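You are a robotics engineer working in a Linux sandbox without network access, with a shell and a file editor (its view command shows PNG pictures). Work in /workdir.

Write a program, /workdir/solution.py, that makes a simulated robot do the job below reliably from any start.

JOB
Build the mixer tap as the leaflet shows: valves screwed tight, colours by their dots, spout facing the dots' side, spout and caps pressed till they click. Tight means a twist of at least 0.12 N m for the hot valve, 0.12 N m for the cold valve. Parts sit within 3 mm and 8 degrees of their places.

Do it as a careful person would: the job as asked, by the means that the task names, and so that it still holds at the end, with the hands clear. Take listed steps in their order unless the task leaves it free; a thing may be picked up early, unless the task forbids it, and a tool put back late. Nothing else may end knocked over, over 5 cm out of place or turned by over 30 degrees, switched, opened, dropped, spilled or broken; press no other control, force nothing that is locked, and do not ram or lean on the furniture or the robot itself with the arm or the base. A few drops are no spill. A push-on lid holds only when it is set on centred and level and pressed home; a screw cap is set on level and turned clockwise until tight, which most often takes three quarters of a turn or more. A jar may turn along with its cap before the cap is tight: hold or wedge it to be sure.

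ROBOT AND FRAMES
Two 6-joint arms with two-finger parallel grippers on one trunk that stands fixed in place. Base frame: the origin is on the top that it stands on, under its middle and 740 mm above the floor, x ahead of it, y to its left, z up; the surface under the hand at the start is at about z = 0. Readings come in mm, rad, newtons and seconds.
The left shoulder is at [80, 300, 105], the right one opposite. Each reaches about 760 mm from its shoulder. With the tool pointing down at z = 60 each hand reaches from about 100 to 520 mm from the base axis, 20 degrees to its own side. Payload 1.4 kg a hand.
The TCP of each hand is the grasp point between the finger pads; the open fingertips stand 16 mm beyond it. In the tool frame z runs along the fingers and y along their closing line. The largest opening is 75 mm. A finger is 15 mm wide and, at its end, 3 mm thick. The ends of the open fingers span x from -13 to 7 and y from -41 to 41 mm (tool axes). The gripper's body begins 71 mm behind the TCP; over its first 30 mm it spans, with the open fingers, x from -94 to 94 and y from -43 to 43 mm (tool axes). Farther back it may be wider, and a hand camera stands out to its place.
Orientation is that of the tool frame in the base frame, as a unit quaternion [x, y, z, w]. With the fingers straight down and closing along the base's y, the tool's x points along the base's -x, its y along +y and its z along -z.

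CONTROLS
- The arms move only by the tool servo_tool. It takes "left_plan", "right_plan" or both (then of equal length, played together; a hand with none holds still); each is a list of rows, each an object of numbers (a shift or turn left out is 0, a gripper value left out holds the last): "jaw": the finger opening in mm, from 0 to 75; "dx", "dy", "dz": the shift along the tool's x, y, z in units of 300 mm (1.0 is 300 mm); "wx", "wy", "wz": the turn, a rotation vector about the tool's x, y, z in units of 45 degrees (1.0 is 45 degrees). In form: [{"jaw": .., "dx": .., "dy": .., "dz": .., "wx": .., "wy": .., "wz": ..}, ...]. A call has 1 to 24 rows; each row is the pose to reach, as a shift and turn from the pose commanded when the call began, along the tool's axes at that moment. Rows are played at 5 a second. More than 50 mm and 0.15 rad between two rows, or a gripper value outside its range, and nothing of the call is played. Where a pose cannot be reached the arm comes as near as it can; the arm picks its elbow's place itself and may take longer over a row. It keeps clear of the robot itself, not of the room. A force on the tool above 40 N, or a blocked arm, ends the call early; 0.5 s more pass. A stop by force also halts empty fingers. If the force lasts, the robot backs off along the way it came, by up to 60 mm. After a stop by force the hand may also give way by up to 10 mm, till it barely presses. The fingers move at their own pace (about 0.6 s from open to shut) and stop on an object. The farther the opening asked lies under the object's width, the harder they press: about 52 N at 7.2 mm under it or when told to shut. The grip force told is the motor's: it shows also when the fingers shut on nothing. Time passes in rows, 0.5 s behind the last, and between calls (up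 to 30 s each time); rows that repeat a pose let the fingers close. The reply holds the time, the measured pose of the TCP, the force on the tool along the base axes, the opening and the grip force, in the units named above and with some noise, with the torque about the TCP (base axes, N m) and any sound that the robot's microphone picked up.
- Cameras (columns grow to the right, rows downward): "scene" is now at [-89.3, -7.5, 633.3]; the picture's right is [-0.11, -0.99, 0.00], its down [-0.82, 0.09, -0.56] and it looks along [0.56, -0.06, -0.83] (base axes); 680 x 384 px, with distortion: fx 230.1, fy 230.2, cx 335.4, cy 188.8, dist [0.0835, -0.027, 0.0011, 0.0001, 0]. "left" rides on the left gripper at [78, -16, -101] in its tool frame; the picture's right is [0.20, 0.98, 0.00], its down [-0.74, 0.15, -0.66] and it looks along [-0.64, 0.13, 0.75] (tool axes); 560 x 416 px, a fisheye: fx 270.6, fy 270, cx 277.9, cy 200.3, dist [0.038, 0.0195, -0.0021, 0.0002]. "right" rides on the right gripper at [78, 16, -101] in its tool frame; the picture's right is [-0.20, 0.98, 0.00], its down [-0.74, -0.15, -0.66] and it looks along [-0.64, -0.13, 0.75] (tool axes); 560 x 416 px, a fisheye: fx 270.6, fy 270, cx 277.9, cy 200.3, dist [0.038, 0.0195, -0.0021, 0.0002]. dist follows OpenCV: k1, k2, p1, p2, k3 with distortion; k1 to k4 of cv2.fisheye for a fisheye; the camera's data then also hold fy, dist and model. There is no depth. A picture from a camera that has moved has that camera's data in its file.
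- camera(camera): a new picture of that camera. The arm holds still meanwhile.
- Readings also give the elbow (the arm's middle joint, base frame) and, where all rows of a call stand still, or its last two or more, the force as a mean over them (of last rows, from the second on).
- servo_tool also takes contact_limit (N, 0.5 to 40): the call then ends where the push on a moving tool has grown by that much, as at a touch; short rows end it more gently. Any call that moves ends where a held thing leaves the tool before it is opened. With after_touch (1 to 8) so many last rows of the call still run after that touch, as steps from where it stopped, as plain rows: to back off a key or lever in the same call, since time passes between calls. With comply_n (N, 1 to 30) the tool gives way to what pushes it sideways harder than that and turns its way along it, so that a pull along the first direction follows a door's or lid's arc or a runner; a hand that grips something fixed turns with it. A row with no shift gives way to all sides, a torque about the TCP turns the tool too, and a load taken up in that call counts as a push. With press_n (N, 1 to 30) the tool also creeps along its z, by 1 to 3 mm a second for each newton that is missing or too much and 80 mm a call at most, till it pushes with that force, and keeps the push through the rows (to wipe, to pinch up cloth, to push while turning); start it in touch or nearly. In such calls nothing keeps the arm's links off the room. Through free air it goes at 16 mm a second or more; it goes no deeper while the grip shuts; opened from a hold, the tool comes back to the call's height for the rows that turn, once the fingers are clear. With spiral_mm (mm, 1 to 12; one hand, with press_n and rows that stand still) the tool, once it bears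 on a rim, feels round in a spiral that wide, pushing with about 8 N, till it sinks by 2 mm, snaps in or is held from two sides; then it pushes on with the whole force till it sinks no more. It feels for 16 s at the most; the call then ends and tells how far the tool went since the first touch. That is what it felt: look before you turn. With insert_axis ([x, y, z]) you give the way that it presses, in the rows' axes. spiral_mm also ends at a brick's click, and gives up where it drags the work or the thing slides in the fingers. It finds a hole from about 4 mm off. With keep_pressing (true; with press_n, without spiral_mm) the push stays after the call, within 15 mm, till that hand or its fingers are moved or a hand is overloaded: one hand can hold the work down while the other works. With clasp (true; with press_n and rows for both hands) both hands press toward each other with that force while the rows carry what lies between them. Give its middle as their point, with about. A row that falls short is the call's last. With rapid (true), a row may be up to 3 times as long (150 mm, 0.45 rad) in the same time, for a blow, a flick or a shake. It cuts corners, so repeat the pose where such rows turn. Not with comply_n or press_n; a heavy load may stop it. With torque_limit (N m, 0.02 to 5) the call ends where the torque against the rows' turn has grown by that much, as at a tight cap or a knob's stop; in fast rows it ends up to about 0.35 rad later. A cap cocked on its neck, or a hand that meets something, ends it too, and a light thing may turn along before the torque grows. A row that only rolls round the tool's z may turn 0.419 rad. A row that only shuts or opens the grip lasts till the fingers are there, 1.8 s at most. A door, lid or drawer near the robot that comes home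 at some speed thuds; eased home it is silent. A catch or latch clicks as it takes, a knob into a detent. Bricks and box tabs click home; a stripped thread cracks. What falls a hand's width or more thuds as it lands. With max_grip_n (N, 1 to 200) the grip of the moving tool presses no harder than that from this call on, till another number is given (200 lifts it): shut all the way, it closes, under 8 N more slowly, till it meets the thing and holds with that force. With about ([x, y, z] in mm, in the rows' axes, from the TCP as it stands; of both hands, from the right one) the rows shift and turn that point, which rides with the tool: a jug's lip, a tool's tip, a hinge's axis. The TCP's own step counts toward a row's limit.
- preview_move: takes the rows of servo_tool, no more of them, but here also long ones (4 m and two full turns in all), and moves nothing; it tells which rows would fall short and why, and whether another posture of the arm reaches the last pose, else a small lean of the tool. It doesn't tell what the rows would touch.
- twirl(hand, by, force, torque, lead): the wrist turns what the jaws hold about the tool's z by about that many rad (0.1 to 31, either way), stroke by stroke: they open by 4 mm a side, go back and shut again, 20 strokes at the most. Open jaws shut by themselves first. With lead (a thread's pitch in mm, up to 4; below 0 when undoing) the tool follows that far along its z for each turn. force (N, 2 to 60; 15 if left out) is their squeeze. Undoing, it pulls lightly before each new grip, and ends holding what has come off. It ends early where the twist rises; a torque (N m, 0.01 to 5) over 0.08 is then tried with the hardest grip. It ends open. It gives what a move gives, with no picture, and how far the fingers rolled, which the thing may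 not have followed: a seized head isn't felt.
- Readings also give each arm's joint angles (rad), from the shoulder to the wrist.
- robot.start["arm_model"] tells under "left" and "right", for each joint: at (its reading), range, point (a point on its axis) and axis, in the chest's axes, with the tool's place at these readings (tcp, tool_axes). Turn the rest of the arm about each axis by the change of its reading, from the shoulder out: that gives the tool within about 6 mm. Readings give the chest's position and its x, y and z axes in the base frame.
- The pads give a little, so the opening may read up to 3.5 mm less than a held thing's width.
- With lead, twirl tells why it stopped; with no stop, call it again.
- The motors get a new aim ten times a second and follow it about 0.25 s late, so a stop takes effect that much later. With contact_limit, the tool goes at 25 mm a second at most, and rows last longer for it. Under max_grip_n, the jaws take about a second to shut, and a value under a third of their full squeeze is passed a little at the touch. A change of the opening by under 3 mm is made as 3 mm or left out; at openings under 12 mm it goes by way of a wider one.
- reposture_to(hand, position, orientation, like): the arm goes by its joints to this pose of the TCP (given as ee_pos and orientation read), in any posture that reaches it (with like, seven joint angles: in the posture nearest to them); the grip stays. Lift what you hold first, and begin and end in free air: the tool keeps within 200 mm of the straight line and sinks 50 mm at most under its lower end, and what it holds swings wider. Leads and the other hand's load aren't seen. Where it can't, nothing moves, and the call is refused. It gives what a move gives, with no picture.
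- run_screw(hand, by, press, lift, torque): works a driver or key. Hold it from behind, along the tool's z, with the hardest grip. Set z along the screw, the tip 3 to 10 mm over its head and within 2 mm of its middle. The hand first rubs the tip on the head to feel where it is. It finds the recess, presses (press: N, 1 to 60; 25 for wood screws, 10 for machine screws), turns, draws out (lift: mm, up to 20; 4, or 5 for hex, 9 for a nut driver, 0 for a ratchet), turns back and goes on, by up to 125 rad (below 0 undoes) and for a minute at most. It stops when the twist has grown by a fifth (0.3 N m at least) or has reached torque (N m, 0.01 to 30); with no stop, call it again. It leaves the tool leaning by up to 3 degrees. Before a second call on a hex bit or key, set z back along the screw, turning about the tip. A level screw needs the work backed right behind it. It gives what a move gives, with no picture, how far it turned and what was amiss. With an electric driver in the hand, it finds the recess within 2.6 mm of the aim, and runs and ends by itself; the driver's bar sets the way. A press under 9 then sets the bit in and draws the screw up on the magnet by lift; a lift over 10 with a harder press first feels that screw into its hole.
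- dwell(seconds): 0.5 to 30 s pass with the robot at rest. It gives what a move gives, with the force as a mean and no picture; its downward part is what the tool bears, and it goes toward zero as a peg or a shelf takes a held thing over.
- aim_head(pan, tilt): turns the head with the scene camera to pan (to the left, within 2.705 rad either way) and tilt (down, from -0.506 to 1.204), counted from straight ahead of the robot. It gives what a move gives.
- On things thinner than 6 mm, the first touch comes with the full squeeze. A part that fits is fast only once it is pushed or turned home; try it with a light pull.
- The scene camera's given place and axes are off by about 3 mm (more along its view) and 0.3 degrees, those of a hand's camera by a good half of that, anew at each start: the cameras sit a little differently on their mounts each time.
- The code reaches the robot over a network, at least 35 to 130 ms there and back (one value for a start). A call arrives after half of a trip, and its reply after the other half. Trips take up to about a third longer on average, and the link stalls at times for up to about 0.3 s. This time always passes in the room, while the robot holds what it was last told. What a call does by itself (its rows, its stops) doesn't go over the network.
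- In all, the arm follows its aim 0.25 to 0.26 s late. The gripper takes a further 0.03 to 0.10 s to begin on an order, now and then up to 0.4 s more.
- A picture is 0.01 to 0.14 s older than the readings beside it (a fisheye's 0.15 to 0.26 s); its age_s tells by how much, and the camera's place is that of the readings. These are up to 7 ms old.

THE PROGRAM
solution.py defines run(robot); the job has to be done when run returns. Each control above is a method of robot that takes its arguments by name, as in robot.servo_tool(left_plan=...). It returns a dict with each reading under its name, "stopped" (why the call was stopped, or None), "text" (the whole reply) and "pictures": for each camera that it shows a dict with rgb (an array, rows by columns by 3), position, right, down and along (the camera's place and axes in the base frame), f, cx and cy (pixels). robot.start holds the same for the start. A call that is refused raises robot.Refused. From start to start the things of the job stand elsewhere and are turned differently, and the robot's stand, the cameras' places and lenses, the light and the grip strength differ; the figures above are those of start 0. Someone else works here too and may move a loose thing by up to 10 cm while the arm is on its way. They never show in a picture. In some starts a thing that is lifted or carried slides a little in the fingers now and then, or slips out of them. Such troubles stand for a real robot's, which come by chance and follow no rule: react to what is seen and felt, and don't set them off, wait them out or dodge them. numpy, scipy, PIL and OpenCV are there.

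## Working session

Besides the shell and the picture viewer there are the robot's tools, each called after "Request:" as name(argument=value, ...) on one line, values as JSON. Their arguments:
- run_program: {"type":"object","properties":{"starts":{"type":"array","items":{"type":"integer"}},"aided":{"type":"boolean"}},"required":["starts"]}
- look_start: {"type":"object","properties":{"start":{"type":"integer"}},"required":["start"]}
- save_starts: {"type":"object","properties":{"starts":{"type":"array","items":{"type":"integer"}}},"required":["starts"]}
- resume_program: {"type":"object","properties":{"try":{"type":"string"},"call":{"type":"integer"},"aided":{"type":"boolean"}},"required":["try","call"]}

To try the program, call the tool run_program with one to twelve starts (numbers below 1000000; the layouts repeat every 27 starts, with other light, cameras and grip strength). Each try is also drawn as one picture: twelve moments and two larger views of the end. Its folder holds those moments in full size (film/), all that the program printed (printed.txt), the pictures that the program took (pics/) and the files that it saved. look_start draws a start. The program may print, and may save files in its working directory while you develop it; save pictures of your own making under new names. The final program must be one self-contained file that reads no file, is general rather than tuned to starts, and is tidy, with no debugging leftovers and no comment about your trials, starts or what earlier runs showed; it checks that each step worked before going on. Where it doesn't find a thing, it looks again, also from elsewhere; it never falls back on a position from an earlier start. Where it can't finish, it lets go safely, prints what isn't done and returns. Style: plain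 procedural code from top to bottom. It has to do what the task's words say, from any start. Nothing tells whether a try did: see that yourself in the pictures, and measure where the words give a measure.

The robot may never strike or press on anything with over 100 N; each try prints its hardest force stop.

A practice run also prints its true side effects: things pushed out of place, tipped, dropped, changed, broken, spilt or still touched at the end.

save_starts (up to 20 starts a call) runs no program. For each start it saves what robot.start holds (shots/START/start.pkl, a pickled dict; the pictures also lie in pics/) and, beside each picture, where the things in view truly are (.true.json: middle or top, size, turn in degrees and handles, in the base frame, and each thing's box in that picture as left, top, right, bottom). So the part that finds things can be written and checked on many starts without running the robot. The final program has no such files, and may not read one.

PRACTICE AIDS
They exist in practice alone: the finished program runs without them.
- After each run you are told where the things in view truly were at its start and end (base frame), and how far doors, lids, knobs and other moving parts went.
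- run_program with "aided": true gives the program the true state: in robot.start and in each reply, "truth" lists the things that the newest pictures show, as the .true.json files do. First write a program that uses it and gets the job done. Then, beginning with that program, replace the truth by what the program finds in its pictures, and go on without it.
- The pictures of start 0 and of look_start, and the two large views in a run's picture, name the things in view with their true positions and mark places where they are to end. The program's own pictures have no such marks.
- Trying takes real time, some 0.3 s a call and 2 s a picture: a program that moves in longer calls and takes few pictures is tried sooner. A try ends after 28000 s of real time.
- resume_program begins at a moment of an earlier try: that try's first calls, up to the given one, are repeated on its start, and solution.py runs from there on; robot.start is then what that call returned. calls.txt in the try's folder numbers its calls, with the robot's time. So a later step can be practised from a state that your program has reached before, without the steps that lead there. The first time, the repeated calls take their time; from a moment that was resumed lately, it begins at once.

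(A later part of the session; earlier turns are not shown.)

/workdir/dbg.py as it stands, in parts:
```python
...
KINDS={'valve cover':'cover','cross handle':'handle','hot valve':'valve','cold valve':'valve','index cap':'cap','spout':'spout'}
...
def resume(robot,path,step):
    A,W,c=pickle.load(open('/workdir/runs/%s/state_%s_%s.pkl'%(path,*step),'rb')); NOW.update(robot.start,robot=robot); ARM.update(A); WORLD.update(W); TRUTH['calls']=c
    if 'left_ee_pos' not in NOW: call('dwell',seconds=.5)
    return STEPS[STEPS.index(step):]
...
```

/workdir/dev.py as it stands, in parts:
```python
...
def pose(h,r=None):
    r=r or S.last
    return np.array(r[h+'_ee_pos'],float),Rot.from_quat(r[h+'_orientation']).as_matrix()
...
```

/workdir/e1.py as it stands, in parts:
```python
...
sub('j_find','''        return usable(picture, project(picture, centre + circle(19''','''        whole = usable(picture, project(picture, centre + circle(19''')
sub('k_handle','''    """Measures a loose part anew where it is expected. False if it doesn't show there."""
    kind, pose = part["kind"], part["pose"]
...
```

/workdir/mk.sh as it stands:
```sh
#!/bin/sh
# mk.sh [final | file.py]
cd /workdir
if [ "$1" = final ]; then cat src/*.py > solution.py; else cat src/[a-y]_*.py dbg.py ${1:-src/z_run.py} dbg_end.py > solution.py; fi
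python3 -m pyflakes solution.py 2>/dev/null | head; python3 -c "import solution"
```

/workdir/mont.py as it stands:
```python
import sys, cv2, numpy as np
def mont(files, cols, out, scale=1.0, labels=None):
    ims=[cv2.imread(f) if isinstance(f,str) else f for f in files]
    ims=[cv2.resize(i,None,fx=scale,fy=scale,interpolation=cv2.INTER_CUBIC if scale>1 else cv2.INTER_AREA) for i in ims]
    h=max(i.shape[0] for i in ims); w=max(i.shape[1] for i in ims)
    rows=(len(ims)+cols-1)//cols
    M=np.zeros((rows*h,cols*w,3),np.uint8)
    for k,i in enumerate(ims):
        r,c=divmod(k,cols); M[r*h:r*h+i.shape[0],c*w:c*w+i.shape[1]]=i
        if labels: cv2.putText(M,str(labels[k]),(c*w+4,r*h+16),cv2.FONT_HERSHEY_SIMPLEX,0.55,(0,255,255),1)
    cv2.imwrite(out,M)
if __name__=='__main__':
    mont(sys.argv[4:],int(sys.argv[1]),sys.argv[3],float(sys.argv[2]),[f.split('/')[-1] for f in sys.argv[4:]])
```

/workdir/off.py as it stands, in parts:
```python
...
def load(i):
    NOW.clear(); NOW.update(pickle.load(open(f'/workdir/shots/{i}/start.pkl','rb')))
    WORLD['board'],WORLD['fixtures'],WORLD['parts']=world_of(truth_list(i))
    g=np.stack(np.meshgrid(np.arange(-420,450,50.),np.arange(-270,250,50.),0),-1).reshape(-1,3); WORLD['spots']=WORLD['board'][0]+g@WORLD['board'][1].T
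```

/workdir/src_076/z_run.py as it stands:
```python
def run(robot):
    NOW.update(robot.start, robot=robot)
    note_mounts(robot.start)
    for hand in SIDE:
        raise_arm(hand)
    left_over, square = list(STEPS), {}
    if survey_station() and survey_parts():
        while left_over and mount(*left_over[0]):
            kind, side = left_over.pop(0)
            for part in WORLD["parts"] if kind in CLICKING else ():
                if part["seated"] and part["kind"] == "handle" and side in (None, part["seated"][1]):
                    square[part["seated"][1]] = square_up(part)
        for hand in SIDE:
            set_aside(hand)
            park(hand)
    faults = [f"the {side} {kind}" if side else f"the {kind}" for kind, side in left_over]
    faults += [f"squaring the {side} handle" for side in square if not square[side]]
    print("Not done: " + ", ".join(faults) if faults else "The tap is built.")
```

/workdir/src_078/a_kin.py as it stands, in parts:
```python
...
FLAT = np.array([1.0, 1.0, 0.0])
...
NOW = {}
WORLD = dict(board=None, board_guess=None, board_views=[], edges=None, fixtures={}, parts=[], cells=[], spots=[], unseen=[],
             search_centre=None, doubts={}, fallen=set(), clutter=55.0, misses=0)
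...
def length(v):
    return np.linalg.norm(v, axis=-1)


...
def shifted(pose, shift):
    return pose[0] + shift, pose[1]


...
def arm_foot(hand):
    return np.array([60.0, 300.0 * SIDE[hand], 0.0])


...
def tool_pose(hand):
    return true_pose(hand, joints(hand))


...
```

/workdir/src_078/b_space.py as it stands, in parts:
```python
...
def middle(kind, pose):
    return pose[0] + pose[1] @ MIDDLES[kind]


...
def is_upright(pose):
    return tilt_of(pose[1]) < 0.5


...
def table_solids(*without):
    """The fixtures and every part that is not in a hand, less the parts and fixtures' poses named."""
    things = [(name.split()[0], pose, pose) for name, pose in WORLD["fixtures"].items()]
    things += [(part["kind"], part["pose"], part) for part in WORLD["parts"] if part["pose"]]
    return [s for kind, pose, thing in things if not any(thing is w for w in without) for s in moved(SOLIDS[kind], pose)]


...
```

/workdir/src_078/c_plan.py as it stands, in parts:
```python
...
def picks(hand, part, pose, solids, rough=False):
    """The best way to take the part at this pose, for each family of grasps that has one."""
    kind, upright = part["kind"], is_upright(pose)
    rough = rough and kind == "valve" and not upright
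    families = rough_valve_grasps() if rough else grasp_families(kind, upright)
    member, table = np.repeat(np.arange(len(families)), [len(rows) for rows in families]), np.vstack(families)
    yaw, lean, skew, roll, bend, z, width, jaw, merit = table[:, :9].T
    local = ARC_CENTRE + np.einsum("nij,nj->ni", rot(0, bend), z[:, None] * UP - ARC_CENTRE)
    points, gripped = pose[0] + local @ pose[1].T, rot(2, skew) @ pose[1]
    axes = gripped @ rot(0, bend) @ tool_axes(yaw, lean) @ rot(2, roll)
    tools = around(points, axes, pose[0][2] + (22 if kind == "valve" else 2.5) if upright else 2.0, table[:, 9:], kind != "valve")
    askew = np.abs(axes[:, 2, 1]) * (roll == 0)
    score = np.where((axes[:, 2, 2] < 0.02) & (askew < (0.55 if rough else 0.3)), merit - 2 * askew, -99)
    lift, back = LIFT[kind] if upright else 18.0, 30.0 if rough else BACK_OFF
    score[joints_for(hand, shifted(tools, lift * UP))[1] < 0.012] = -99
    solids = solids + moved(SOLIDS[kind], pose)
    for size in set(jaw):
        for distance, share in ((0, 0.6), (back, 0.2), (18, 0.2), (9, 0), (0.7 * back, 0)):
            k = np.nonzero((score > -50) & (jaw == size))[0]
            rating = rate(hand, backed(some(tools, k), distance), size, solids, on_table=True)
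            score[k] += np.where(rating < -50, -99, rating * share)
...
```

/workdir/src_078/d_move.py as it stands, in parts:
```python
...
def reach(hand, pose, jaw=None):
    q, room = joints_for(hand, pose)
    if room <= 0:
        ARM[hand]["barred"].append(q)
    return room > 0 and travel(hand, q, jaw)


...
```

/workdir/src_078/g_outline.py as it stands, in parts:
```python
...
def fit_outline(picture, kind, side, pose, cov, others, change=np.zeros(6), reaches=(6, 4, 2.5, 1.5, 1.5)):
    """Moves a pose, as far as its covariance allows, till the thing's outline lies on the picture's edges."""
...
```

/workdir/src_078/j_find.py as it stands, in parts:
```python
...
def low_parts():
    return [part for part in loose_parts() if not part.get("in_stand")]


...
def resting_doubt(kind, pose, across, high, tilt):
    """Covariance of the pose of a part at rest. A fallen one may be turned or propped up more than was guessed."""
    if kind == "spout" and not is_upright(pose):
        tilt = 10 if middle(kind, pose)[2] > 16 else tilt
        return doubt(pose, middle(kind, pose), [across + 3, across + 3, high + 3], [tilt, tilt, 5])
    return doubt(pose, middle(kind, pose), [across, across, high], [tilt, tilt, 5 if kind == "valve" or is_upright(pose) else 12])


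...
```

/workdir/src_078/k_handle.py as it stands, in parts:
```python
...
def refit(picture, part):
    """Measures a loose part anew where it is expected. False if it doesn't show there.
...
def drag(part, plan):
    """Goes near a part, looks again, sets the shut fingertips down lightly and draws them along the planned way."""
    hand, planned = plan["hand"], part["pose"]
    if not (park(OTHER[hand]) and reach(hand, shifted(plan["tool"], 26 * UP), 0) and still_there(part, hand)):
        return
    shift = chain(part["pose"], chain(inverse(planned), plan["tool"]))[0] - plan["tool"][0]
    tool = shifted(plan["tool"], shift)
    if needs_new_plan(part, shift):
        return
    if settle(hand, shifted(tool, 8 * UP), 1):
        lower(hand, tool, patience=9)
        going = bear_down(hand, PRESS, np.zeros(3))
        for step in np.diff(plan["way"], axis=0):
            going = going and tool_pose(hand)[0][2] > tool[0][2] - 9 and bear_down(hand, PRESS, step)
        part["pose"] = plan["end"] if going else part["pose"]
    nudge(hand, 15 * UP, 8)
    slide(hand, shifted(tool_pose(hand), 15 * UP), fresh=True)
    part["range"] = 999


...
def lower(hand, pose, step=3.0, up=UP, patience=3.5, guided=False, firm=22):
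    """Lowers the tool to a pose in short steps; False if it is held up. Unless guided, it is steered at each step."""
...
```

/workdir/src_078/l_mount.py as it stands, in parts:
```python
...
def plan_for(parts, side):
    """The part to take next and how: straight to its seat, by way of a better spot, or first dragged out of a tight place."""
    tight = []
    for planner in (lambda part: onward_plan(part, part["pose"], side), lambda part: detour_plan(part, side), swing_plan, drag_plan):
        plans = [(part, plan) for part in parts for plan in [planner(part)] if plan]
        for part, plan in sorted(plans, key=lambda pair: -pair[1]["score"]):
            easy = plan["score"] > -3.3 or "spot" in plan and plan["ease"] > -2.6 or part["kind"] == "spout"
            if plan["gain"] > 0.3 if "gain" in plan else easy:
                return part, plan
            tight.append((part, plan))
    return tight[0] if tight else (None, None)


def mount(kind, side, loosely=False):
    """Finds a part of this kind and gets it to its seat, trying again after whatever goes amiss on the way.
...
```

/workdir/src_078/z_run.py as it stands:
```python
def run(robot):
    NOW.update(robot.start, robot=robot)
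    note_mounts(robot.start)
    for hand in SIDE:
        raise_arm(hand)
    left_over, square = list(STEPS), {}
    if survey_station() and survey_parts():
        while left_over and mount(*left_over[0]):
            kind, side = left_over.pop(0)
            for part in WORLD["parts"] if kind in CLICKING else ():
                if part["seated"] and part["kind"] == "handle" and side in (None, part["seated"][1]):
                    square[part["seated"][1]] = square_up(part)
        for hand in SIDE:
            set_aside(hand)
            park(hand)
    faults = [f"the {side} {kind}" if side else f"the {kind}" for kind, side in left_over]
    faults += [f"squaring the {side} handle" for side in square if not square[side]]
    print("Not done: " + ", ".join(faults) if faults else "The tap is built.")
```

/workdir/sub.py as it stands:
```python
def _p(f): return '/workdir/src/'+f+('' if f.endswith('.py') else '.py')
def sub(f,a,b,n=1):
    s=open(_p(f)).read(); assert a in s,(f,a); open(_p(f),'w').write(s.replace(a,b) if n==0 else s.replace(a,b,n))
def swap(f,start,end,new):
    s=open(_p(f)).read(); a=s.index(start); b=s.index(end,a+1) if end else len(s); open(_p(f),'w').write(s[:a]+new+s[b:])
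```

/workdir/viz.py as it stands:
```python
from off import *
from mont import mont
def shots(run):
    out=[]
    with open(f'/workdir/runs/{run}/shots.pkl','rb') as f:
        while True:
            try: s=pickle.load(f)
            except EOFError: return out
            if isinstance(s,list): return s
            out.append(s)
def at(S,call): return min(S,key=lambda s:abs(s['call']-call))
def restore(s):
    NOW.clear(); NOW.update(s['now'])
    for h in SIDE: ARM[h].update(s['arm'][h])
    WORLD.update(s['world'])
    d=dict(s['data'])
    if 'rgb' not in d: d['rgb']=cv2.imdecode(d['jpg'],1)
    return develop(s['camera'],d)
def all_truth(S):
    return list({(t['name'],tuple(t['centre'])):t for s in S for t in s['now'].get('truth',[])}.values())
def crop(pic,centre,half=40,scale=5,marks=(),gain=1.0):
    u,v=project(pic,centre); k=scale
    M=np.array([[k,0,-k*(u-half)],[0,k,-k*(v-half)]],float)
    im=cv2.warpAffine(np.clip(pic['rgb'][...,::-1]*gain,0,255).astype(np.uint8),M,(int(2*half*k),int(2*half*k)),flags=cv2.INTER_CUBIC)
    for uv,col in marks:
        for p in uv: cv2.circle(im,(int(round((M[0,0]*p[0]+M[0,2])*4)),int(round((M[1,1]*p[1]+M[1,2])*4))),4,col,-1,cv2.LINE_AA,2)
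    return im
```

```bash
cd /workdir; cat > q45.py <<'E'
from viz import *
import os
out=[]
runs=[r[5:] for r in sorted(glob.glob('runs/07[5-8]_start*')) if os.path.exists(r+'/shots.pkl')][int(sys.argv[1])::2]
for run in runs:
    for s in shots(run):
        if s['tag'].split('/')[-1] not in('pick_up','drag') or s['arm'][s['camera']]['held']: continue
        pic=restore(s); hand=s['camera']; tool=tool_pose(hand)
        L=[p for p in low_parts()]
        if not L: continue
        part=min(L,key=lambda p:length(middle(p['kind'],p['pose'])-(tool[0]+35*tool[1][:,2])))
        kind=part['kind']; pose=part['pose']
        if kind=='spout' or length(middle(kind,pose)-tool[0])>90: continue
        T=[np.array(t['centre']) for t in NOW.get('truth',[]) if KINDS.get(t['name'])==kind]
        if not T: continue
        t=min(T,key=lambda c:length(c-middle(kind,pose)))
        if length(t-middle(kind,pose))>25 or not refit(pic,part): continue
        A=part['pose']; others=table_solids(part); ray=middle(kind,A)-pic['eye']; ray=ray/-ray[2]
        fits=[]
        for dz in (0,-5,5,10):
            st=shifted(A,-ray*(dz-(A[0][2]-pose[0][2])))
            base=shifted(A,(pose[0][2]-A[0][2])*-ray)
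            cov=resting_doubt(kind,base,8,5,3 if kind=='valve' else 1.5)
            fits.append(fit_outline(pic,kind,part['side'],base,cov,others,np.r_[st[0]-base[0],0,0,0],(3,2.5,1.5,1.5)))
        f0=fit_outline(pic,kind,part['side'],A,resting_doubt(kind,A,.5,.3,.3),others,reaches=(1.5,))
        f=max(fits,key=lambda f:f['merit'])
        out.append((run,s['call'],hand,kind,is_upright(pose),length((t-WORLD['board'][0])*FLAT),length((t-arm_foot(hand))*FLAT),middle(kind,A)-t,middle(kind,f['pose'])-t,f0['share'],f['share']))
pickle.dump(out,open('ev45_%s.pkl'%sys.argv[1],'wb'))
E
(python3 q45.py 0 & python3 q45.py 1; wait); cat > q46.py <<'E'
import pickle,numpy as np
np.set_printoptions(precision=1,suppress=True,linewidth=170)
O=pickle.load(open('ev45_0.pkl','rb'))+pickle.load(open('ev45_1.pkl','rb'))
for kind in('valve','cover','handle','cap'):
  for lo,hi in((0,200),(200,300),(300,900)):
    R=[o for o in O if o[3]==kind and lo<=o[5]<hi]
    if not R: continue
    A=np.array([o[7] for o in R]);B=np.array([o[8] for o in R])
    print(kind,lo,len(R),'A xy %.1f z %.1f±%.1f sh %.2f'%(np.sqrt((A[:,:2]**2).sum(1).mean()),A[:,2].mean(),A[:,2].std(),np.mean([o[9] for o in R])),'| B xy %.1f z %.1f±%.1f sh %.2f'%(np.sqrt((B[:,:2]**2).sum(1).mean()),B[:,2].mean(),B[:,2].std(),np.mean([o[10] for o in R])))
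for o in O:
    if np.linalg.norm(o[7]-o[8])>5: print(o[0],o[1],o[2],o[3],o[4],int(o[5]),int(o[6]),o[7],o[8],'%.2f %.2f'%o[9:])
E
python3 q46.py
```

```text
valve 0 41 A xy 2.3 z -0.5±1.0 sh 0.59 | B xy 2.8 z -0.5±1.6 sh 0.61
valve 200 64 A xy 3.3 z -0.3±1.2 sh 0.61 | B xy 3.6 z -0.3±1.6 sh 0.62
valve 300 37 A xy 4.1 z -0.7±1.4 sh 0.54 | B xy 4.2 z -0.4±1.9 sh 0.55
cover 0 36 A xy 2.7 z -0.0±1.1 sh 0.62 | B xy 2.8 z -0.2±1.4 sh 0.64
cover 200 19 A xy 3.2 z 0.3±2.1 sh 0.61 | B xy 3.4 z 0.0±2.8 sh 0.63
cover 300 24 A xy 5.3 z 1.2±1.6 sh 0.62 | B xy 5.8 z 0.9±2.0 sh 0.64
handle 0 33 A xy 3.9 z -1.1±0.8 sh 0.57 | B xy 4.1 z -1.5±1.2 sh 0.59
handle 200 19 A xy 5.4 z -0.3±1.8 sh 0.55 | B xy 5.8 z -0.7±2.4 sh 0.57
handle 300 57 A xy 10.1 z -0.2±2.1 sh 0.55 | B xy 10.5 z -0.2±2.6 sh 0.57
cap 0 6 A xy 3.0 z 1.2±1.8 sh 0.89 | B xy 2.7 z 1.5±2.2 sh 0.91
cap 200 19 A xy 3.0 z 0.9±1.2 sh 0.84 | B xy 3.0 z 1.5±1.7 sh 0.86
cap 300 49 A xy 5.5 z 2.5±2.3 sh 0.82 | B xy 4.9 z 3.6±3.1 sh 0.87
075_start132 656 left cap True 365 249 [ 4.1 -8.4  3.6] [ 2.3 -3.5  6.7] 0.66 0.89
076_start142 455 left cap True 382 408 [-3.3 -2.7  3.4] [ 0.8 -2.3  7.9] 0.79 0.90
078_start162 688 left cap True 364 455 [ -3.1 -10.3   3.4] [-1.5 -6.4  7.8] 0.69 0.91
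078_start172 536 left handle True 369 543 [  7.5 -13.5   0.5] [  9.6 -16.6  -3.4] 0.46 0.52
075_start139 716 right handle True 150 331 [-2.4  0.3 -1.7] [ 2.6  1.8 -4.5] 0.52 0.56
075_start145 540 left handle True 374 554 [ 10.9 -11.8  -0.1] [ 7.9 -9.2  4.2] 0.45 0.51
075_start145 550 left handle True 374 554 [ 12.8 -11.7  -0.8] [ 9.4 -9.1  3.6] 0.52 0.57
075_start145 560 left handle True 374 554 [  9.3 -12.5   0.4] [ 6.9 -9.7  4.1] 0.53 0.58
075_start145 599 left handle True 382 576 [ -4.4 -15.3   3.9] [ -9.8 -24.1   0.6] 0.53 0.53
078_start165 647 left cap True 432 477 [ 5.6 -6.1  2.4] [ 2.7 -5.5  6.6] 0.73 0.89
078_start169 457 left cap True 382 408 [-2.3 -3.4  3.6] [ 2.6 -2.9  8.8] 0.68 0.94
```

```bash
cd /workdir; cat > ed.py <<'E'
from sub import *
sub('c_plan','''    """The best way to take the part at this pose, for each family of grasps that has one."""
''','''    """The best way to take the part at this pose, for each family of grasps that has one.

    A lengthwise pinch may squeeze a valve out sideways, so it is shunned at the edge of the arm's reach."""
''')
sub('c_plan','''    askew = np.abs(axes[:, 2, 1]) * (roll == 0)
''','''    askew, merit = np.abs(axes[:, 2, 1]) * (roll == 0), merit - 2 * (roll != 0) * (length(pose[0] - arm_foot(hand)) > 650)
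''')
sub('k_handle','''        lower(hand, tool, patience=9)
''','''        part["drags"] = part.get("drags", 0) + 1
        lower(hand, tool, patience=9)
''')
sub('l_mount','''if plan["gain"] > 0.3 if "gain" in plan else easy:''','''if plan["gain"] > 0.3 + 0.5 * part.get("drags", 0) if "gain" in plan else easy:''')
E
python3 ed.py; cat > t_far.py <<'E'
def run(robot):
    resume(robot,'078_start168',('valve','cold'))
    print(mount('valve','cold'))
E
./mk.sh t_far.py; python3 - <<'E'
import pickle
print(pickle.load(open('/workdir/runs/078_start168/state_valve_cold.pkl','rb'))[2])
E
sed -n 210,214p runs/078_start168/calls.txt | cut -c1-150
```

```text
212
210 546.5 s servo_tool
211 548.3 s servo_tool
212 548.3 s camera
213 556.8 s servo_tool
214 558.4 s servo_tool
```

Request:
resume_program(try="078_start168", call=212, aided=true)

```text
start 168: the program ran to its end; ended at 982 s after 200 calls; force stops 0; side effects: none; picture: runs/079_start168/film.png
truly, at the start (base frame, mm): valve cover middle [462.0, 328.0, 13.0], turned 50.0 degrees; cross handle middle [324.0, 293.0, 9.0], turned -82.0 degrees; valve cover middle [177.0, -111.0, 13.0], turned -169.0 degrees; cross handle middle [226.0, 253.0, 9.0], turned 128.0 degrees; hot valve middle [550.0, 157.0, 11.0], turned -77.0 degrees; index cap middle [182.0, 71.0, 6.0], turned 111.0 degrees; cold valve middle [726.0, 131.0, 11.0], turned -134.0 degrees; index cap middle [447.0, 420.0, 6.0], turned -136.0 degrees; spout middle [295.0, -69.0, 88.0], turned -135.0 degrees; tap leaflet middle [567.0, -113.0, 133.0], turned -135.0 degrees
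truly, at the end (base frame, mm): valve cover middle [462.0, 328.0, 13.0], turned 50.0 degrees; cross handle middle [324.0, 293.0, 9.0], turned -82.0 degrees; valve cover middle [177.0, -111.0, 13.0], turned -169.0 degrees; cross handle middle [226.0, 253.0, 9.0], turned 128.0 degrees; hot valve middle [414.0, 202.0, 77.0], turned 108.0 degrees; index cap middle [182.0, 71.0, 6.0], turned 111.0 degrees; cold valve middle [308.0, 95.0, 77.0], turned 15.0 degrees; spout middle [295.0, -69.0, 88.0], turned -135.0 degrees; tap leaflet middle [567.0, -113.0, 133.0], turned -135.0 degrees
True
```

```bash
cd /workdir; grep -E "plan_for|pick_up ->|grip |put_down ->|drag ->" runs/079_start168/log.txt | sed -e 's/plan_for \[.*\] cold -> //' | cut -c1-200
```

```text
 212   [cold valve [748.6 155.4  14.5] t97, plan left drag s4.9 g3.5 tool [706.9 107.2  13.8] lean 51 y_z -0.64 shift [-22.4  33.5   0. ]] 
 227   drag -> None 
 229   [cold valve [760.6 129.1  15.1] t98, plan left drag s4.6 g3.3 tool [708.7 176.6  14.9] lean 47 y_z -0.45 shift [-14.9 -37.4   0. ]] 
 245   drag -> None 
 247   [cold valve [761.8 141.1  14.4] t97, plan left w8 j24 s-4.9 tool [694.1 134.8  16.7] lean 44 spot [667.5 198.2  15.9]] 
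 249   pick_up -> False 
 249   [cold valve [759.8 143.7  12.7] t94, plan left w24 j33 s-3.0 tool [722.  139.4  15.8] lean 50] 
 251   pick_up -> False 
 251   [cold valve [762.6 142.1  12.8] t92, plan left drag s2.7 g2.6 tool [690.4 151.3  13.8] lean 53 y_z -0.49 shift [ 29.7 -45.8   0. ]] 
 266   drag -> None 
 268   [cold valve [748.3 157.2  14.7] t98, plan left drag s0.7 g1.1 tool [737.3 136.7  33.1] lean 55 y_z -0.78 shift [-103.9   60.     0. ]] 
 285   drag -> None 
 287   [cold valve [736.  157.4  15.2] t98, plan left w46 j62 s-5.7 tool [726.  139.9  21. ] lean 53 spot [596.1 128.9  15.9]] 
 299    grip 38.1 at [728.5 139.2  22.3] F [ 5.9 -1.5  2.1] w 38.1
 301    grip 38.1 at [723.8 140.7  35.2] F [ 0.7 -0.8 -0.2] w 38.1
 302   pick_up -> True 
 304    grip 34.0 at [576.7 129.2  51.3] F [ 2.  -0.3 -0.8] w 34.0
 311   put_down -> True 
 314   [cold valve [582.6 131.6  15.6] t98, plan left w24 j42 s-1.5 tool [548.2 118.7  16.6] lean 46] 
 324    grip 23.5 at [546.3 118.1  15.2] F [-1.9  0.6  0.4] w 23.5
 326    grip 23.5 at [545.9 118.7  30.2] F [ 0.2 -0.2 -1.6] w 23.5
 327   pick_up -> True 
 329    grip 0.0 at [490.4  92.6  83. ] F [-0.9  0.7 -0.8] w 0.0
 332   [cold valve [541.  146.7  15.2] t98, plan left w24 j42 s-1.5 tool [506.7 132.7  16.6] lean 46] 
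 342    grip 23.5 at [504.4 133.2  14.6] F [-0.6  0.1  2. ] w 23.5
 344    grip 23.5 at [503.1 133.3  30.4] F [ 1.   0.1 -2.3] w 23.5
 345   pick_up -> True 
 348     grip 23.5 at [302.8  93.5 108.9] F [ 0.2  0.6 -1.9] w 23.5
 365     grip 23.5 at [299.9  94.2  87.1] F [-2.3  0.6  3.4] w 23.5
```

```bash
cd /workdir; cp src_078/c_plan.py src/c_plan.py; diff -r src src_078; ./mk.sh
```

```text
diff -r src/k_handle.py src_078/k_handle.py
168d167
<         part["drags"] = part.get("drags", 0) + 1
diff -r src/l_mount.py src_078/l_mount.py
468c468
<             if plan["gain"] > 0.3 + 0.5 * part.get("drags", 0) if "gain" in plan else easy:
---
>             if plan["gain"] > 0.3 if "gain" in plan else easy:
```

Request:
run_program(starts=[173,174,175,176,177,178,179,180,181,182,183,184], aided=true)

```text
start 173: the program ran to its end; ended at 1181 s after 593 calls; force stops 0; side effects: none; picture: runs/080_start173/film.png
truly, at the start (base frame, mm): cross handle middle [430.0, 116.0, 9.0], turned -147.0 degrees; valve cover middle [72.0, 74.0, 13.0], turned 128.0 degrees; cross handle middle [241.0, 278.0, 9.0], turned -71.0 degrees; hot valve middle [474.0, 202.0, 11.0], turned -123.0 degrees; index cap middle [135.0, 19.0, 6.0], turned 19.0 degrees; cold valve middle [442.0, 314.0, 11.0], turned 67.0 degrees; index cap middle [473.0, 489.0, 6.0], turned 103.0 degrees; spout middle [260.0, -33.0, 88.0], turned -135.0 degrees; tap leaflet middle [596.0, 46.0, 133.0], turned -139.0 degrees
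truly, at the end (base frame, mm): valve cover middle [272.0, 130.0, 75.0], turned 120.0 degrees; cross handle middle [273.0, 131.0, 97.0], turned 132.0 degrees; valve cover middle [378.0, 237.0, 75.0], turned -142.0 degrees; cross handle middle [378.0, 237.0, 97.0], turned -43.0 degrees; index cap middle [378.0, 237.0, 113.0], turned 170.0 degrees; index cap middle [272.0, 131.0, 113.0], turned 31.0 degrees; spout middle [295.0, 214.0, 123.0], turned -135.0 degrees
The tap is built.

start 174: the program ran to its end; ended at 1814 s after 850 calls; force stops 0; side effects: none; picture: runs/080_start174/film.png
truly, at the start (base frame, mm): valve cover middle [289.0, -366.0, 13.0], turned 125.0 degrees; cross handle middle [249.0, -294.0, 9.0], turned 70.0 degrees; valve cover middle [675.0, -396.0, 13.0], turned -9.0 degrees; cross handle middle [585.0, -509.0, 9.0], turned -111.0 degrees; hot valve middle [323.0, -76.0, 11.0], turned -158.0 degrees; index cap middle [551.0, -689.0, 6.0], turned 60.0 degrees; cold valve middle [402.0, -39.0, 11.0], turned -78.0 degrees; index cap middle [232.0, 134.0, 6.0], turned -170.0 degrees; spout middle [599.0, -306.0, 88.0], turned -45.0 degrees; tap leaflet middle [548.0, 49.0, 133.0], turned -39.0 degrees
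truly, at the end (base frame, mm): valve cover middle [328.0, -188.0, 75.0], turned -85.0 degrees; cross handle middle [329.0, -187.0, 97.0], turned 44.0 degrees; valve cover middle [435.0, -294.0, 75.0], turned 37.0 degrees; cross handle middle [435.0, -293.0, 97.0], turned -43.0 degrees; index cap middle [329.0, -187.0, 113.0], turned 87.0 degrees; index cap middle [435.0, -293.0, 113.0], turned 160.0 degrees; spout middle [352.0, -271.0, 123.0], turned -44.0 degrees
The tap is built.

start 175: the program ran to its end; ended at 1589 s after 797 calls; force stops 1, the hardest at 40 N; side effects: none; picture: runs/080_start175/film.png
truly, at the start (base frame, mm): valve cover middle [691.0, 413.0, 13.0], turned -28.0 degrees; cross handle middle [724.0, 238.0, 9.0], turned 35.0 degrees; valve cover middle [222.0, 173.0, 13.0], turned 108.0 degrees; cross handle middle [171.0, 1.0, 9.0], turned 117.0 degrees; hot valve middle [427.0, 291.0, 11.0], turned -158.0 degrees; index cap middle [93.0, -140.0, 6.0], turned -1.0 degrees; cold valve middle [521.0, 347.0, 11.0], turned -52.0 degrees; index cap middle [604.0, 419.0, 6.0], turned -99.0 degrees; spout middle [260.0, -104.0, 88.0], turned -135.0 degrees; tap leaflet middle [569.0, -19.0, 133.0], turned -143.0 degrees
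truly, at the end (base frame, mm): valve cover middle [272.0, 60.0, 75.0], turned -100.0 degrees; cross handle middle [272.0, 60.0, 97.0], turned 134.0 degrees; valve cover middle [379.0, 166.0, 75.0], turned 44.0 degrees; cross handle middle [378.0, 166.0, 97.0], turned 133.0 degrees; index cap middle [378.0, 166.0, 113.0], turned 14.0 degrees; index cap middle [272.0, 60.0, 113.0], turned 157.0 degrees; spout middle [295.0, 144.0, 123.0], turned -135.0 degrees
The tap is built.

start 176: the program ran to its end; ended at 1609 s after 778 calls; force stops 0; side effects: none; picture: runs/080_start176/film.png
truly, at the start (base frame, mm): valve cover middle [639.0, 179.0, 13.0], turned 112.0 degrees; cross handle middle [679.0, 336.0, 9.0], turned -77.0 degrees; valve cover middle [179.0, 173.0, 13.0], turned 27.0 degrees; cross handle middle [140.0, -167.0, 9.0], turned -155.0 degrees; hot valve middle [448.0, 125.0, 15.0], turned -59.0 degrees; index cap middle [106.0, -107.0, 6.0], turned -93.0 degrees; cold valve middle [601.0, 127.0, 11.0], turned 146.0 degrees; index cap middle [429.0, 335.0, 6.0], turned -99.0 degrees; spout middle [260.0, -104.0, 88.0], turned -135.0 degrees; tap leaflet middle [589.0, -110.0, 133.0], turned -134.0 degrees
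truly, at the end (base frame, mm): valve cover middle [272.0, 60.0, 75.0], turned 113.0 degrees; cross handle middle [378.0, 166.0, 97.0], turned -133.0 degrees; valve cover middle [378.0, 167.0, 75.0], turned -31.0 degrees; cross handle middle [272.0, 60.0, 97.0], turned -130.0 degrees; index cap middle [378.0, 166.0, 113.0], turned -152.0 degrees; index cap middle [272.0, 60.0, 113.0], turned -83.0 degrees; spout middle [295.0, 143.0, 123.0], turned -135.0 degrees
The tap is built.

start 177: the program ran to its end; ended at 1625 s after 793 calls; force stops 2, the hardest at 43 N; side effects: none; picture: runs/080_start177/film.png
truly, at the start (base frame, mm): valve cover middle [249.0, 156.0, 13.0], turned 21.0 degrees; valve cover middle [379.0, -23.0, 13.0], turned 162.0 degrees; cross handle middle [167.0, 187.0, 9.0], turned -108.0 degrees; hot valve middle [522.0, 127.0, 11.0], turned 98.0 degrees; index cap middle [82.0, -47.0, 6.0], turned -76.0 degrees; cold valve middle [610.0, 202.0, 11.0], turned 36.0 degrees; index cap middle [455.0, 376.0, 6.0], turned 42.0 degrees; spout middle [260.0, -104.0, 88.0], turned -135.0 degrees; tap leaflet middle [525.0, -131.0, 133.0], turned -130.0 degrees
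truly, at the end (base frame, mm): valve cover middle [378.0, 166.0, 75.0], turned 52.0 degrees; cross handle middle [378.0, 166.0, 97.0], turned -136.0 degrees; valve cover middle [272.0, 60.0, 75.0], turned -81.0 degrees; cross handle middle [272.0, 60.0, 97.0], turned -137.0 degrees; index cap middle [378.0, 166.0, 113.0], turned -165.0 degrees; index cap middle [272.0, 60.0, 113.0], turned -3.0 degrees; spout middle [295.0, 143.0, 123.0], turned -135.0 degrees
The tap is built.

start 178: the program ran to its end; ended at 1627 s after 820 calls; force stops 1, the hardest at 44 N; side effects: none; picture: runs/080_start178/film.png
truly, at the start (base frame, mm): valve cover middle [304.0, 135.0, 13.0], turned 114.0 degrees; cross handle middle [195.0, -82.0, 9.0], turned 60.0 degrees; valve cover middle [452.0, -170.0, 13.0], turned -93.0 degrees; cross handle middle [537.0, -182.0, 9.0], turned 174.0 degrees; hot valve middle [234.0, -4.0, 11.0], turned 163.0 degrees; index cap middle [730.0, -6.0, 6.0], turned 115.0 degrees; cold valve middle [177.0, 44.0, 11.0], turned 161.0 degrees; index cap middle [89.0, -43.0, 6.0], turned 135.0 degrees; spout middle [640.0, 107.0, 88.0], turned 0.0 degrees; tap leaflet middle [487.0, 354.0, 133.0], turned 1.0 degrees
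truly, at the end (base frame, mm): valve cover middle [365.0, 0.0, 75.0], turned 102.0 degrees; cross handle middle [365.0, 0.0, 97.0], turned 1.0 degrees; valve cover middle [515.0, 0.0, 75.0], turned -53.0 degrees; cross handle middle [515.0, 0.0, 97.0], turned -177.0 degrees; index cap middle [365.0, 0.0, 113.0], turned -157.0 degrees; index cap middle [515.0, 0.0, 113.0], turned 1.0 degrees; spout middle [440.0, -43.0, 123.0], turned 1.0 degrees
The tap is built.

start 179: the program ran to its end; ended at 1429 s after 723 calls; force stops 1, the hardest at 40 N; side effects: none; picture: runs/080_start179/film.png
truly, at the start (base frame, mm): valve cover middle [415.0, 304.0, 13.0], turned 0.0 degrees; cross handle middle [265.0, 397.0, 9.0], turned -117.0 degrees; valve cover middle [227.0, 179.0, 13.0], turned -30.0 degrees; cross handle middle [143.0, 5.0, 9.0], turned 5.0 degrees; hot valve middle [469.0, 75.0, 11.0], turned 169.0 degrees; index cap middle [210.0, -188.0, 6.0], turned -11.0 degrees; cold valve middle [605.0, 149.0, 11.0], turned -32.0 degrees; index cap middle [663.0, 164.0, 6.0], turned -148.0 degrees; spout middle [260.0, -104.0, 88.0], turned -135.0 degrees; tap leaflet middle [496.0, -169.0, 133.0], turned -145.0 degrees
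truly, at the end (base frame, mm): valve cover middle [272.0, 60.0, 75.0], turned -105.0 degrees; cross handle middle [272.0, 60.0, 97.0], turned 134.0 degrees; valve cover middle [379.0, 166.0, 75.0], turned -30.0 degrees; cross handle middle [378.0, 166.0, 97.0], turned 47.0 degrees; index cap middle [272.0, 60.0, 113.0], turned 89.0 degrees; spout middle [295.0, 144.0, 123.0], turned -135.0 degrees
The tap is built.

start 180: the program ran to its end; ended at 1552 s after 770 calls; force stops 0; side effects: none; picture: runs/080_start180/film.png
truly, at the start (base frame, mm): valve cover middle [497.0, 493.0, 13.0], turned 103.0 degrees; cross handle middle [210.0, 215.0, 9.0], turned -178.0 degrees; valve cover middle [330.0, -239.0, 13.0], turned -39.0 degrees; cross handle middle [147.0, 29.0, 9.0], turned -79.0 degrees; hot valve middle [538.0, 79.0, 11.0], turned 63.0 degrees; index cap middle [29.0, -153.0, 6.0], turned -22.0 degrees; cold valve middle [647.0, 213.0, 11.0], turned 102.0 degrees; index cap middle [708.0, 318.0, 6.0], turned 65.0 degrees; spout middle [260.0, -104.0, 88.0], turned -135.0 degrees; tap leaflet middle [596.0, -64.0, 133.0], turned -134.0 degrees
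truly, at the end (base frame, mm): valve cover middle [378.0, 166.0, 75.0], turned 29.0 degrees; cross handle middle [379.0, 166.0, 97.0], turned -133.0 degrees; valve cover middle [272.0, 60.0, 75.0], turned -22.0 degrees; cross handle middle [272.0, 60.0, 98.0], turned -45.0 degrees; index cap middle [378.0, 166.0, 113.0], turned 129.0 degrees; index cap middle [272.0, 60.0, 113.0], turned 94.0 degrees; spout middle [295.0, 144.0, 123.0], turned -136.0 degrees
The tap is built.

start 181: the program ran to its end; ended at 1461 s after 729 calls; force stops 0; side effects: none; picture: runs/080_start181/film.png
truly, at the start (base frame, mm): valve cover middle [240.0, 601.0, 13.0], turned 163.0 degrees; cross handle middle [447.0, 580.0, 9.0], turned 102.0 degrees; valve cover middle [27.0, 119.0, 13.0], turned -149.0 degrees; cross handle middle [213.0, -47.0, 9.0], turned -73.0 degrees; hot valve middle [327.0, 418.0, 11.0], turned 159.0 degrees; index cap middle [374.0, -137.0, 6.0], turned 39.0 degrees; cold valve middle [384.0, 645.0, 11.0], turned 179.0 degrees; index cap middle [287.0, 739.0, 6.0], turned 59.0 degrees; spout middle [357.0, 60.0, 88.0], turned -90.0 degrees; tap leaflet middle [563.0, 303.0, 133.0], turned -87.0 degrees
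truly, at the end (base frame, mm): valve cover middle [251.0, 335.0, 75.0], turned -17.0 degrees; cross handle middle [250.0, 185.0, 97.0], turned 86.0 degrees; valve cover middle [250.0, 185.0, 75.0], turned 121.0 degrees; cross handle middle [250.0, 335.0, 97.0], turned -1.0 degrees; index cap middle [250.0, 335.0, 113.0], turned 130.0 degrees; index cap middle [250.0, 185.0, 113.0], turned -47.0 degrees; spout middle [207.0, 260.0, 123.0], turned -90.0 degrees
The tap is built.

start 182: the program ran to its end; ended at 1383 s after 689 calls; force stops 0; side effects: none; picture: runs/080_start182/film.png
truly, at the start (base frame, mm): valve cover middle [293.0, 299.0, 13.0], turned -89.0 degrees; cross handle middle [473.0, 81.0, 9.0], turned -53.0 degrees; valve cover middle [197.0, -92.0, 13.0], turned 34.0 degrees; cross handle middle [228.0, 170.0, 9.0], turned 17.0 degrees; hot valve middle [658.0, 224.0, 11.0], turned 3.0 degrees; index cap middle [153.0, -6.0, 6.0], turned 172.0 degrees; cold valve middle [412.0, 373.0, 11.0], turned -34.0 degrees; index cap middle [400.0, 543.0, 6.0], turned 36.0 degrees; spout middle [295.0, -69.0, 88.0], turned -135.0 degrees; tap leaflet middle [694.0, 19.0, 133.0], turned -142.0 degrees
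truly, at the end (base frame, mm): valve cover middle [308.0, 96.0, 75.0], turned 26.0 degrees; cross handle middle [414.0, 201.0, 97.0], turned -132.0 degrees; valve cover middle [413.0, 202.0, 75.0], turned 171.0 degrees; cross handle middle [308.0, 95.0, 97.0], turned 43.0 degrees; index cap middle [414.0, 202.0, 113.0], turned -67.0 degrees; index cap middle [308.0, 95.0, 113.0], turned -113.0 degrees; spout middle [331.0, 179.0, 123.0], turned -135.0 degrees
The tap is built.

start 183: the program ran to its end; ended at 1639 s after 775 calls; force stops 0; side effects: none; picture: runs/080_start183/film.png
truly, at the start (base frame, mm): valve cover middle [569.0, 309.0, 13.0], turned 151.0 degrees; cross handle middle [235.0, 176.0, 9.0], turned 179.0 degrees; valve cover middle [346.0, -48.0, 13.0], turned 90.0 degrees; cross handle middle [105.0, 156.0, 9.0], turned 91.0 degrees; hot valve middle [498.0, 104.0, 11.0], turned 24.0 degrees; index cap middle [-41.0, -125.0, 6.0], turned 128.0 degrees; cold valve middle [607.0, 135.0, 11.0], turned 136.0 degrees; index cap middle [559.0, 392.0, 6.0], turned 138.0 degrees; spout middle [224.0, -139.0, 88.0], turned -135.0 degrees; tap leaflet middle [497.0, -186.0, 133.0], turned -143.0 degrees
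truly, at the end (base frame, mm): valve cover middle [237.0, 25.0, 75.0], turned 135.0 degrees; cross handle middle [343.0, 131.0, 97.0], turned -138.0 degrees; valve cover middle [343.0, 131.0, 75.0], turned 134.0 degrees; cross handle middle [237.0, 24.0, 97.0], turned 45.0 degrees; index cap middle [343.0, 131.0, 113.0], turned 99.0 degrees; index cap middle [237.0, 25.0, 113.0], turned 94.0 degrees; spout middle [260.0, 108.0, 123.0], turned -135.0 degrees
The tap is built.

start 184: the program ran to its end; ended at 1631 s after 782 calls; force stops 0; side effects: none; picture: runs/080_start184/film.png
truly, at the start (base frame, mm): valve cover middle [639.0, 321.0, 13.0], turned 62.0 degrees; cross handle middle [468.0, 494.0, 9.0], turned -2.0 degrees; valve cover middle [160.0, -34.0, 13.0], turned 105.0 degrees; cross handle middle [354.0, -54.0, 9.0], turned -161.0 degrees; hot valve middle [315.0, 275.0, 11.0], turned 111.0 degrees; index cap middle [69.0, -149.0, 6.0], turned 7.0 degrees; cold valve middle [431.0, 318.0, 11.0], turned 84.0 degrees; index cap middle [611.0, 450.0, 6.0], turned -106.0 degrees; spout middle [260.0, -104.0, 88.0], turned -135.0 degrees; tap leaflet middle [593.0, -114.0, 133.0], turned -131.0 degrees
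truly, at the end (base frame, mm): valve cover middle [272.0, 60.0, 75.0], turned -43.0 degrees; cross handle middle [378.0, 166.0, 97.0], turned -136.0 degrees; valve cover middle [379.0, 167.0, 75.0], turned -150.0 degrees; cross handle middle [272.0, 60.0, 97.0], turned -135.0 degrees; index cap middle [378.0, 166.0, 113.0], turned 50.0 degrees; index cap middle [272.0, 60.0, 113.0], turned -150.0 degrees; spout middle [295.0, 144.0, 123.0], turned -135.0 degrees
The tap is built.
```

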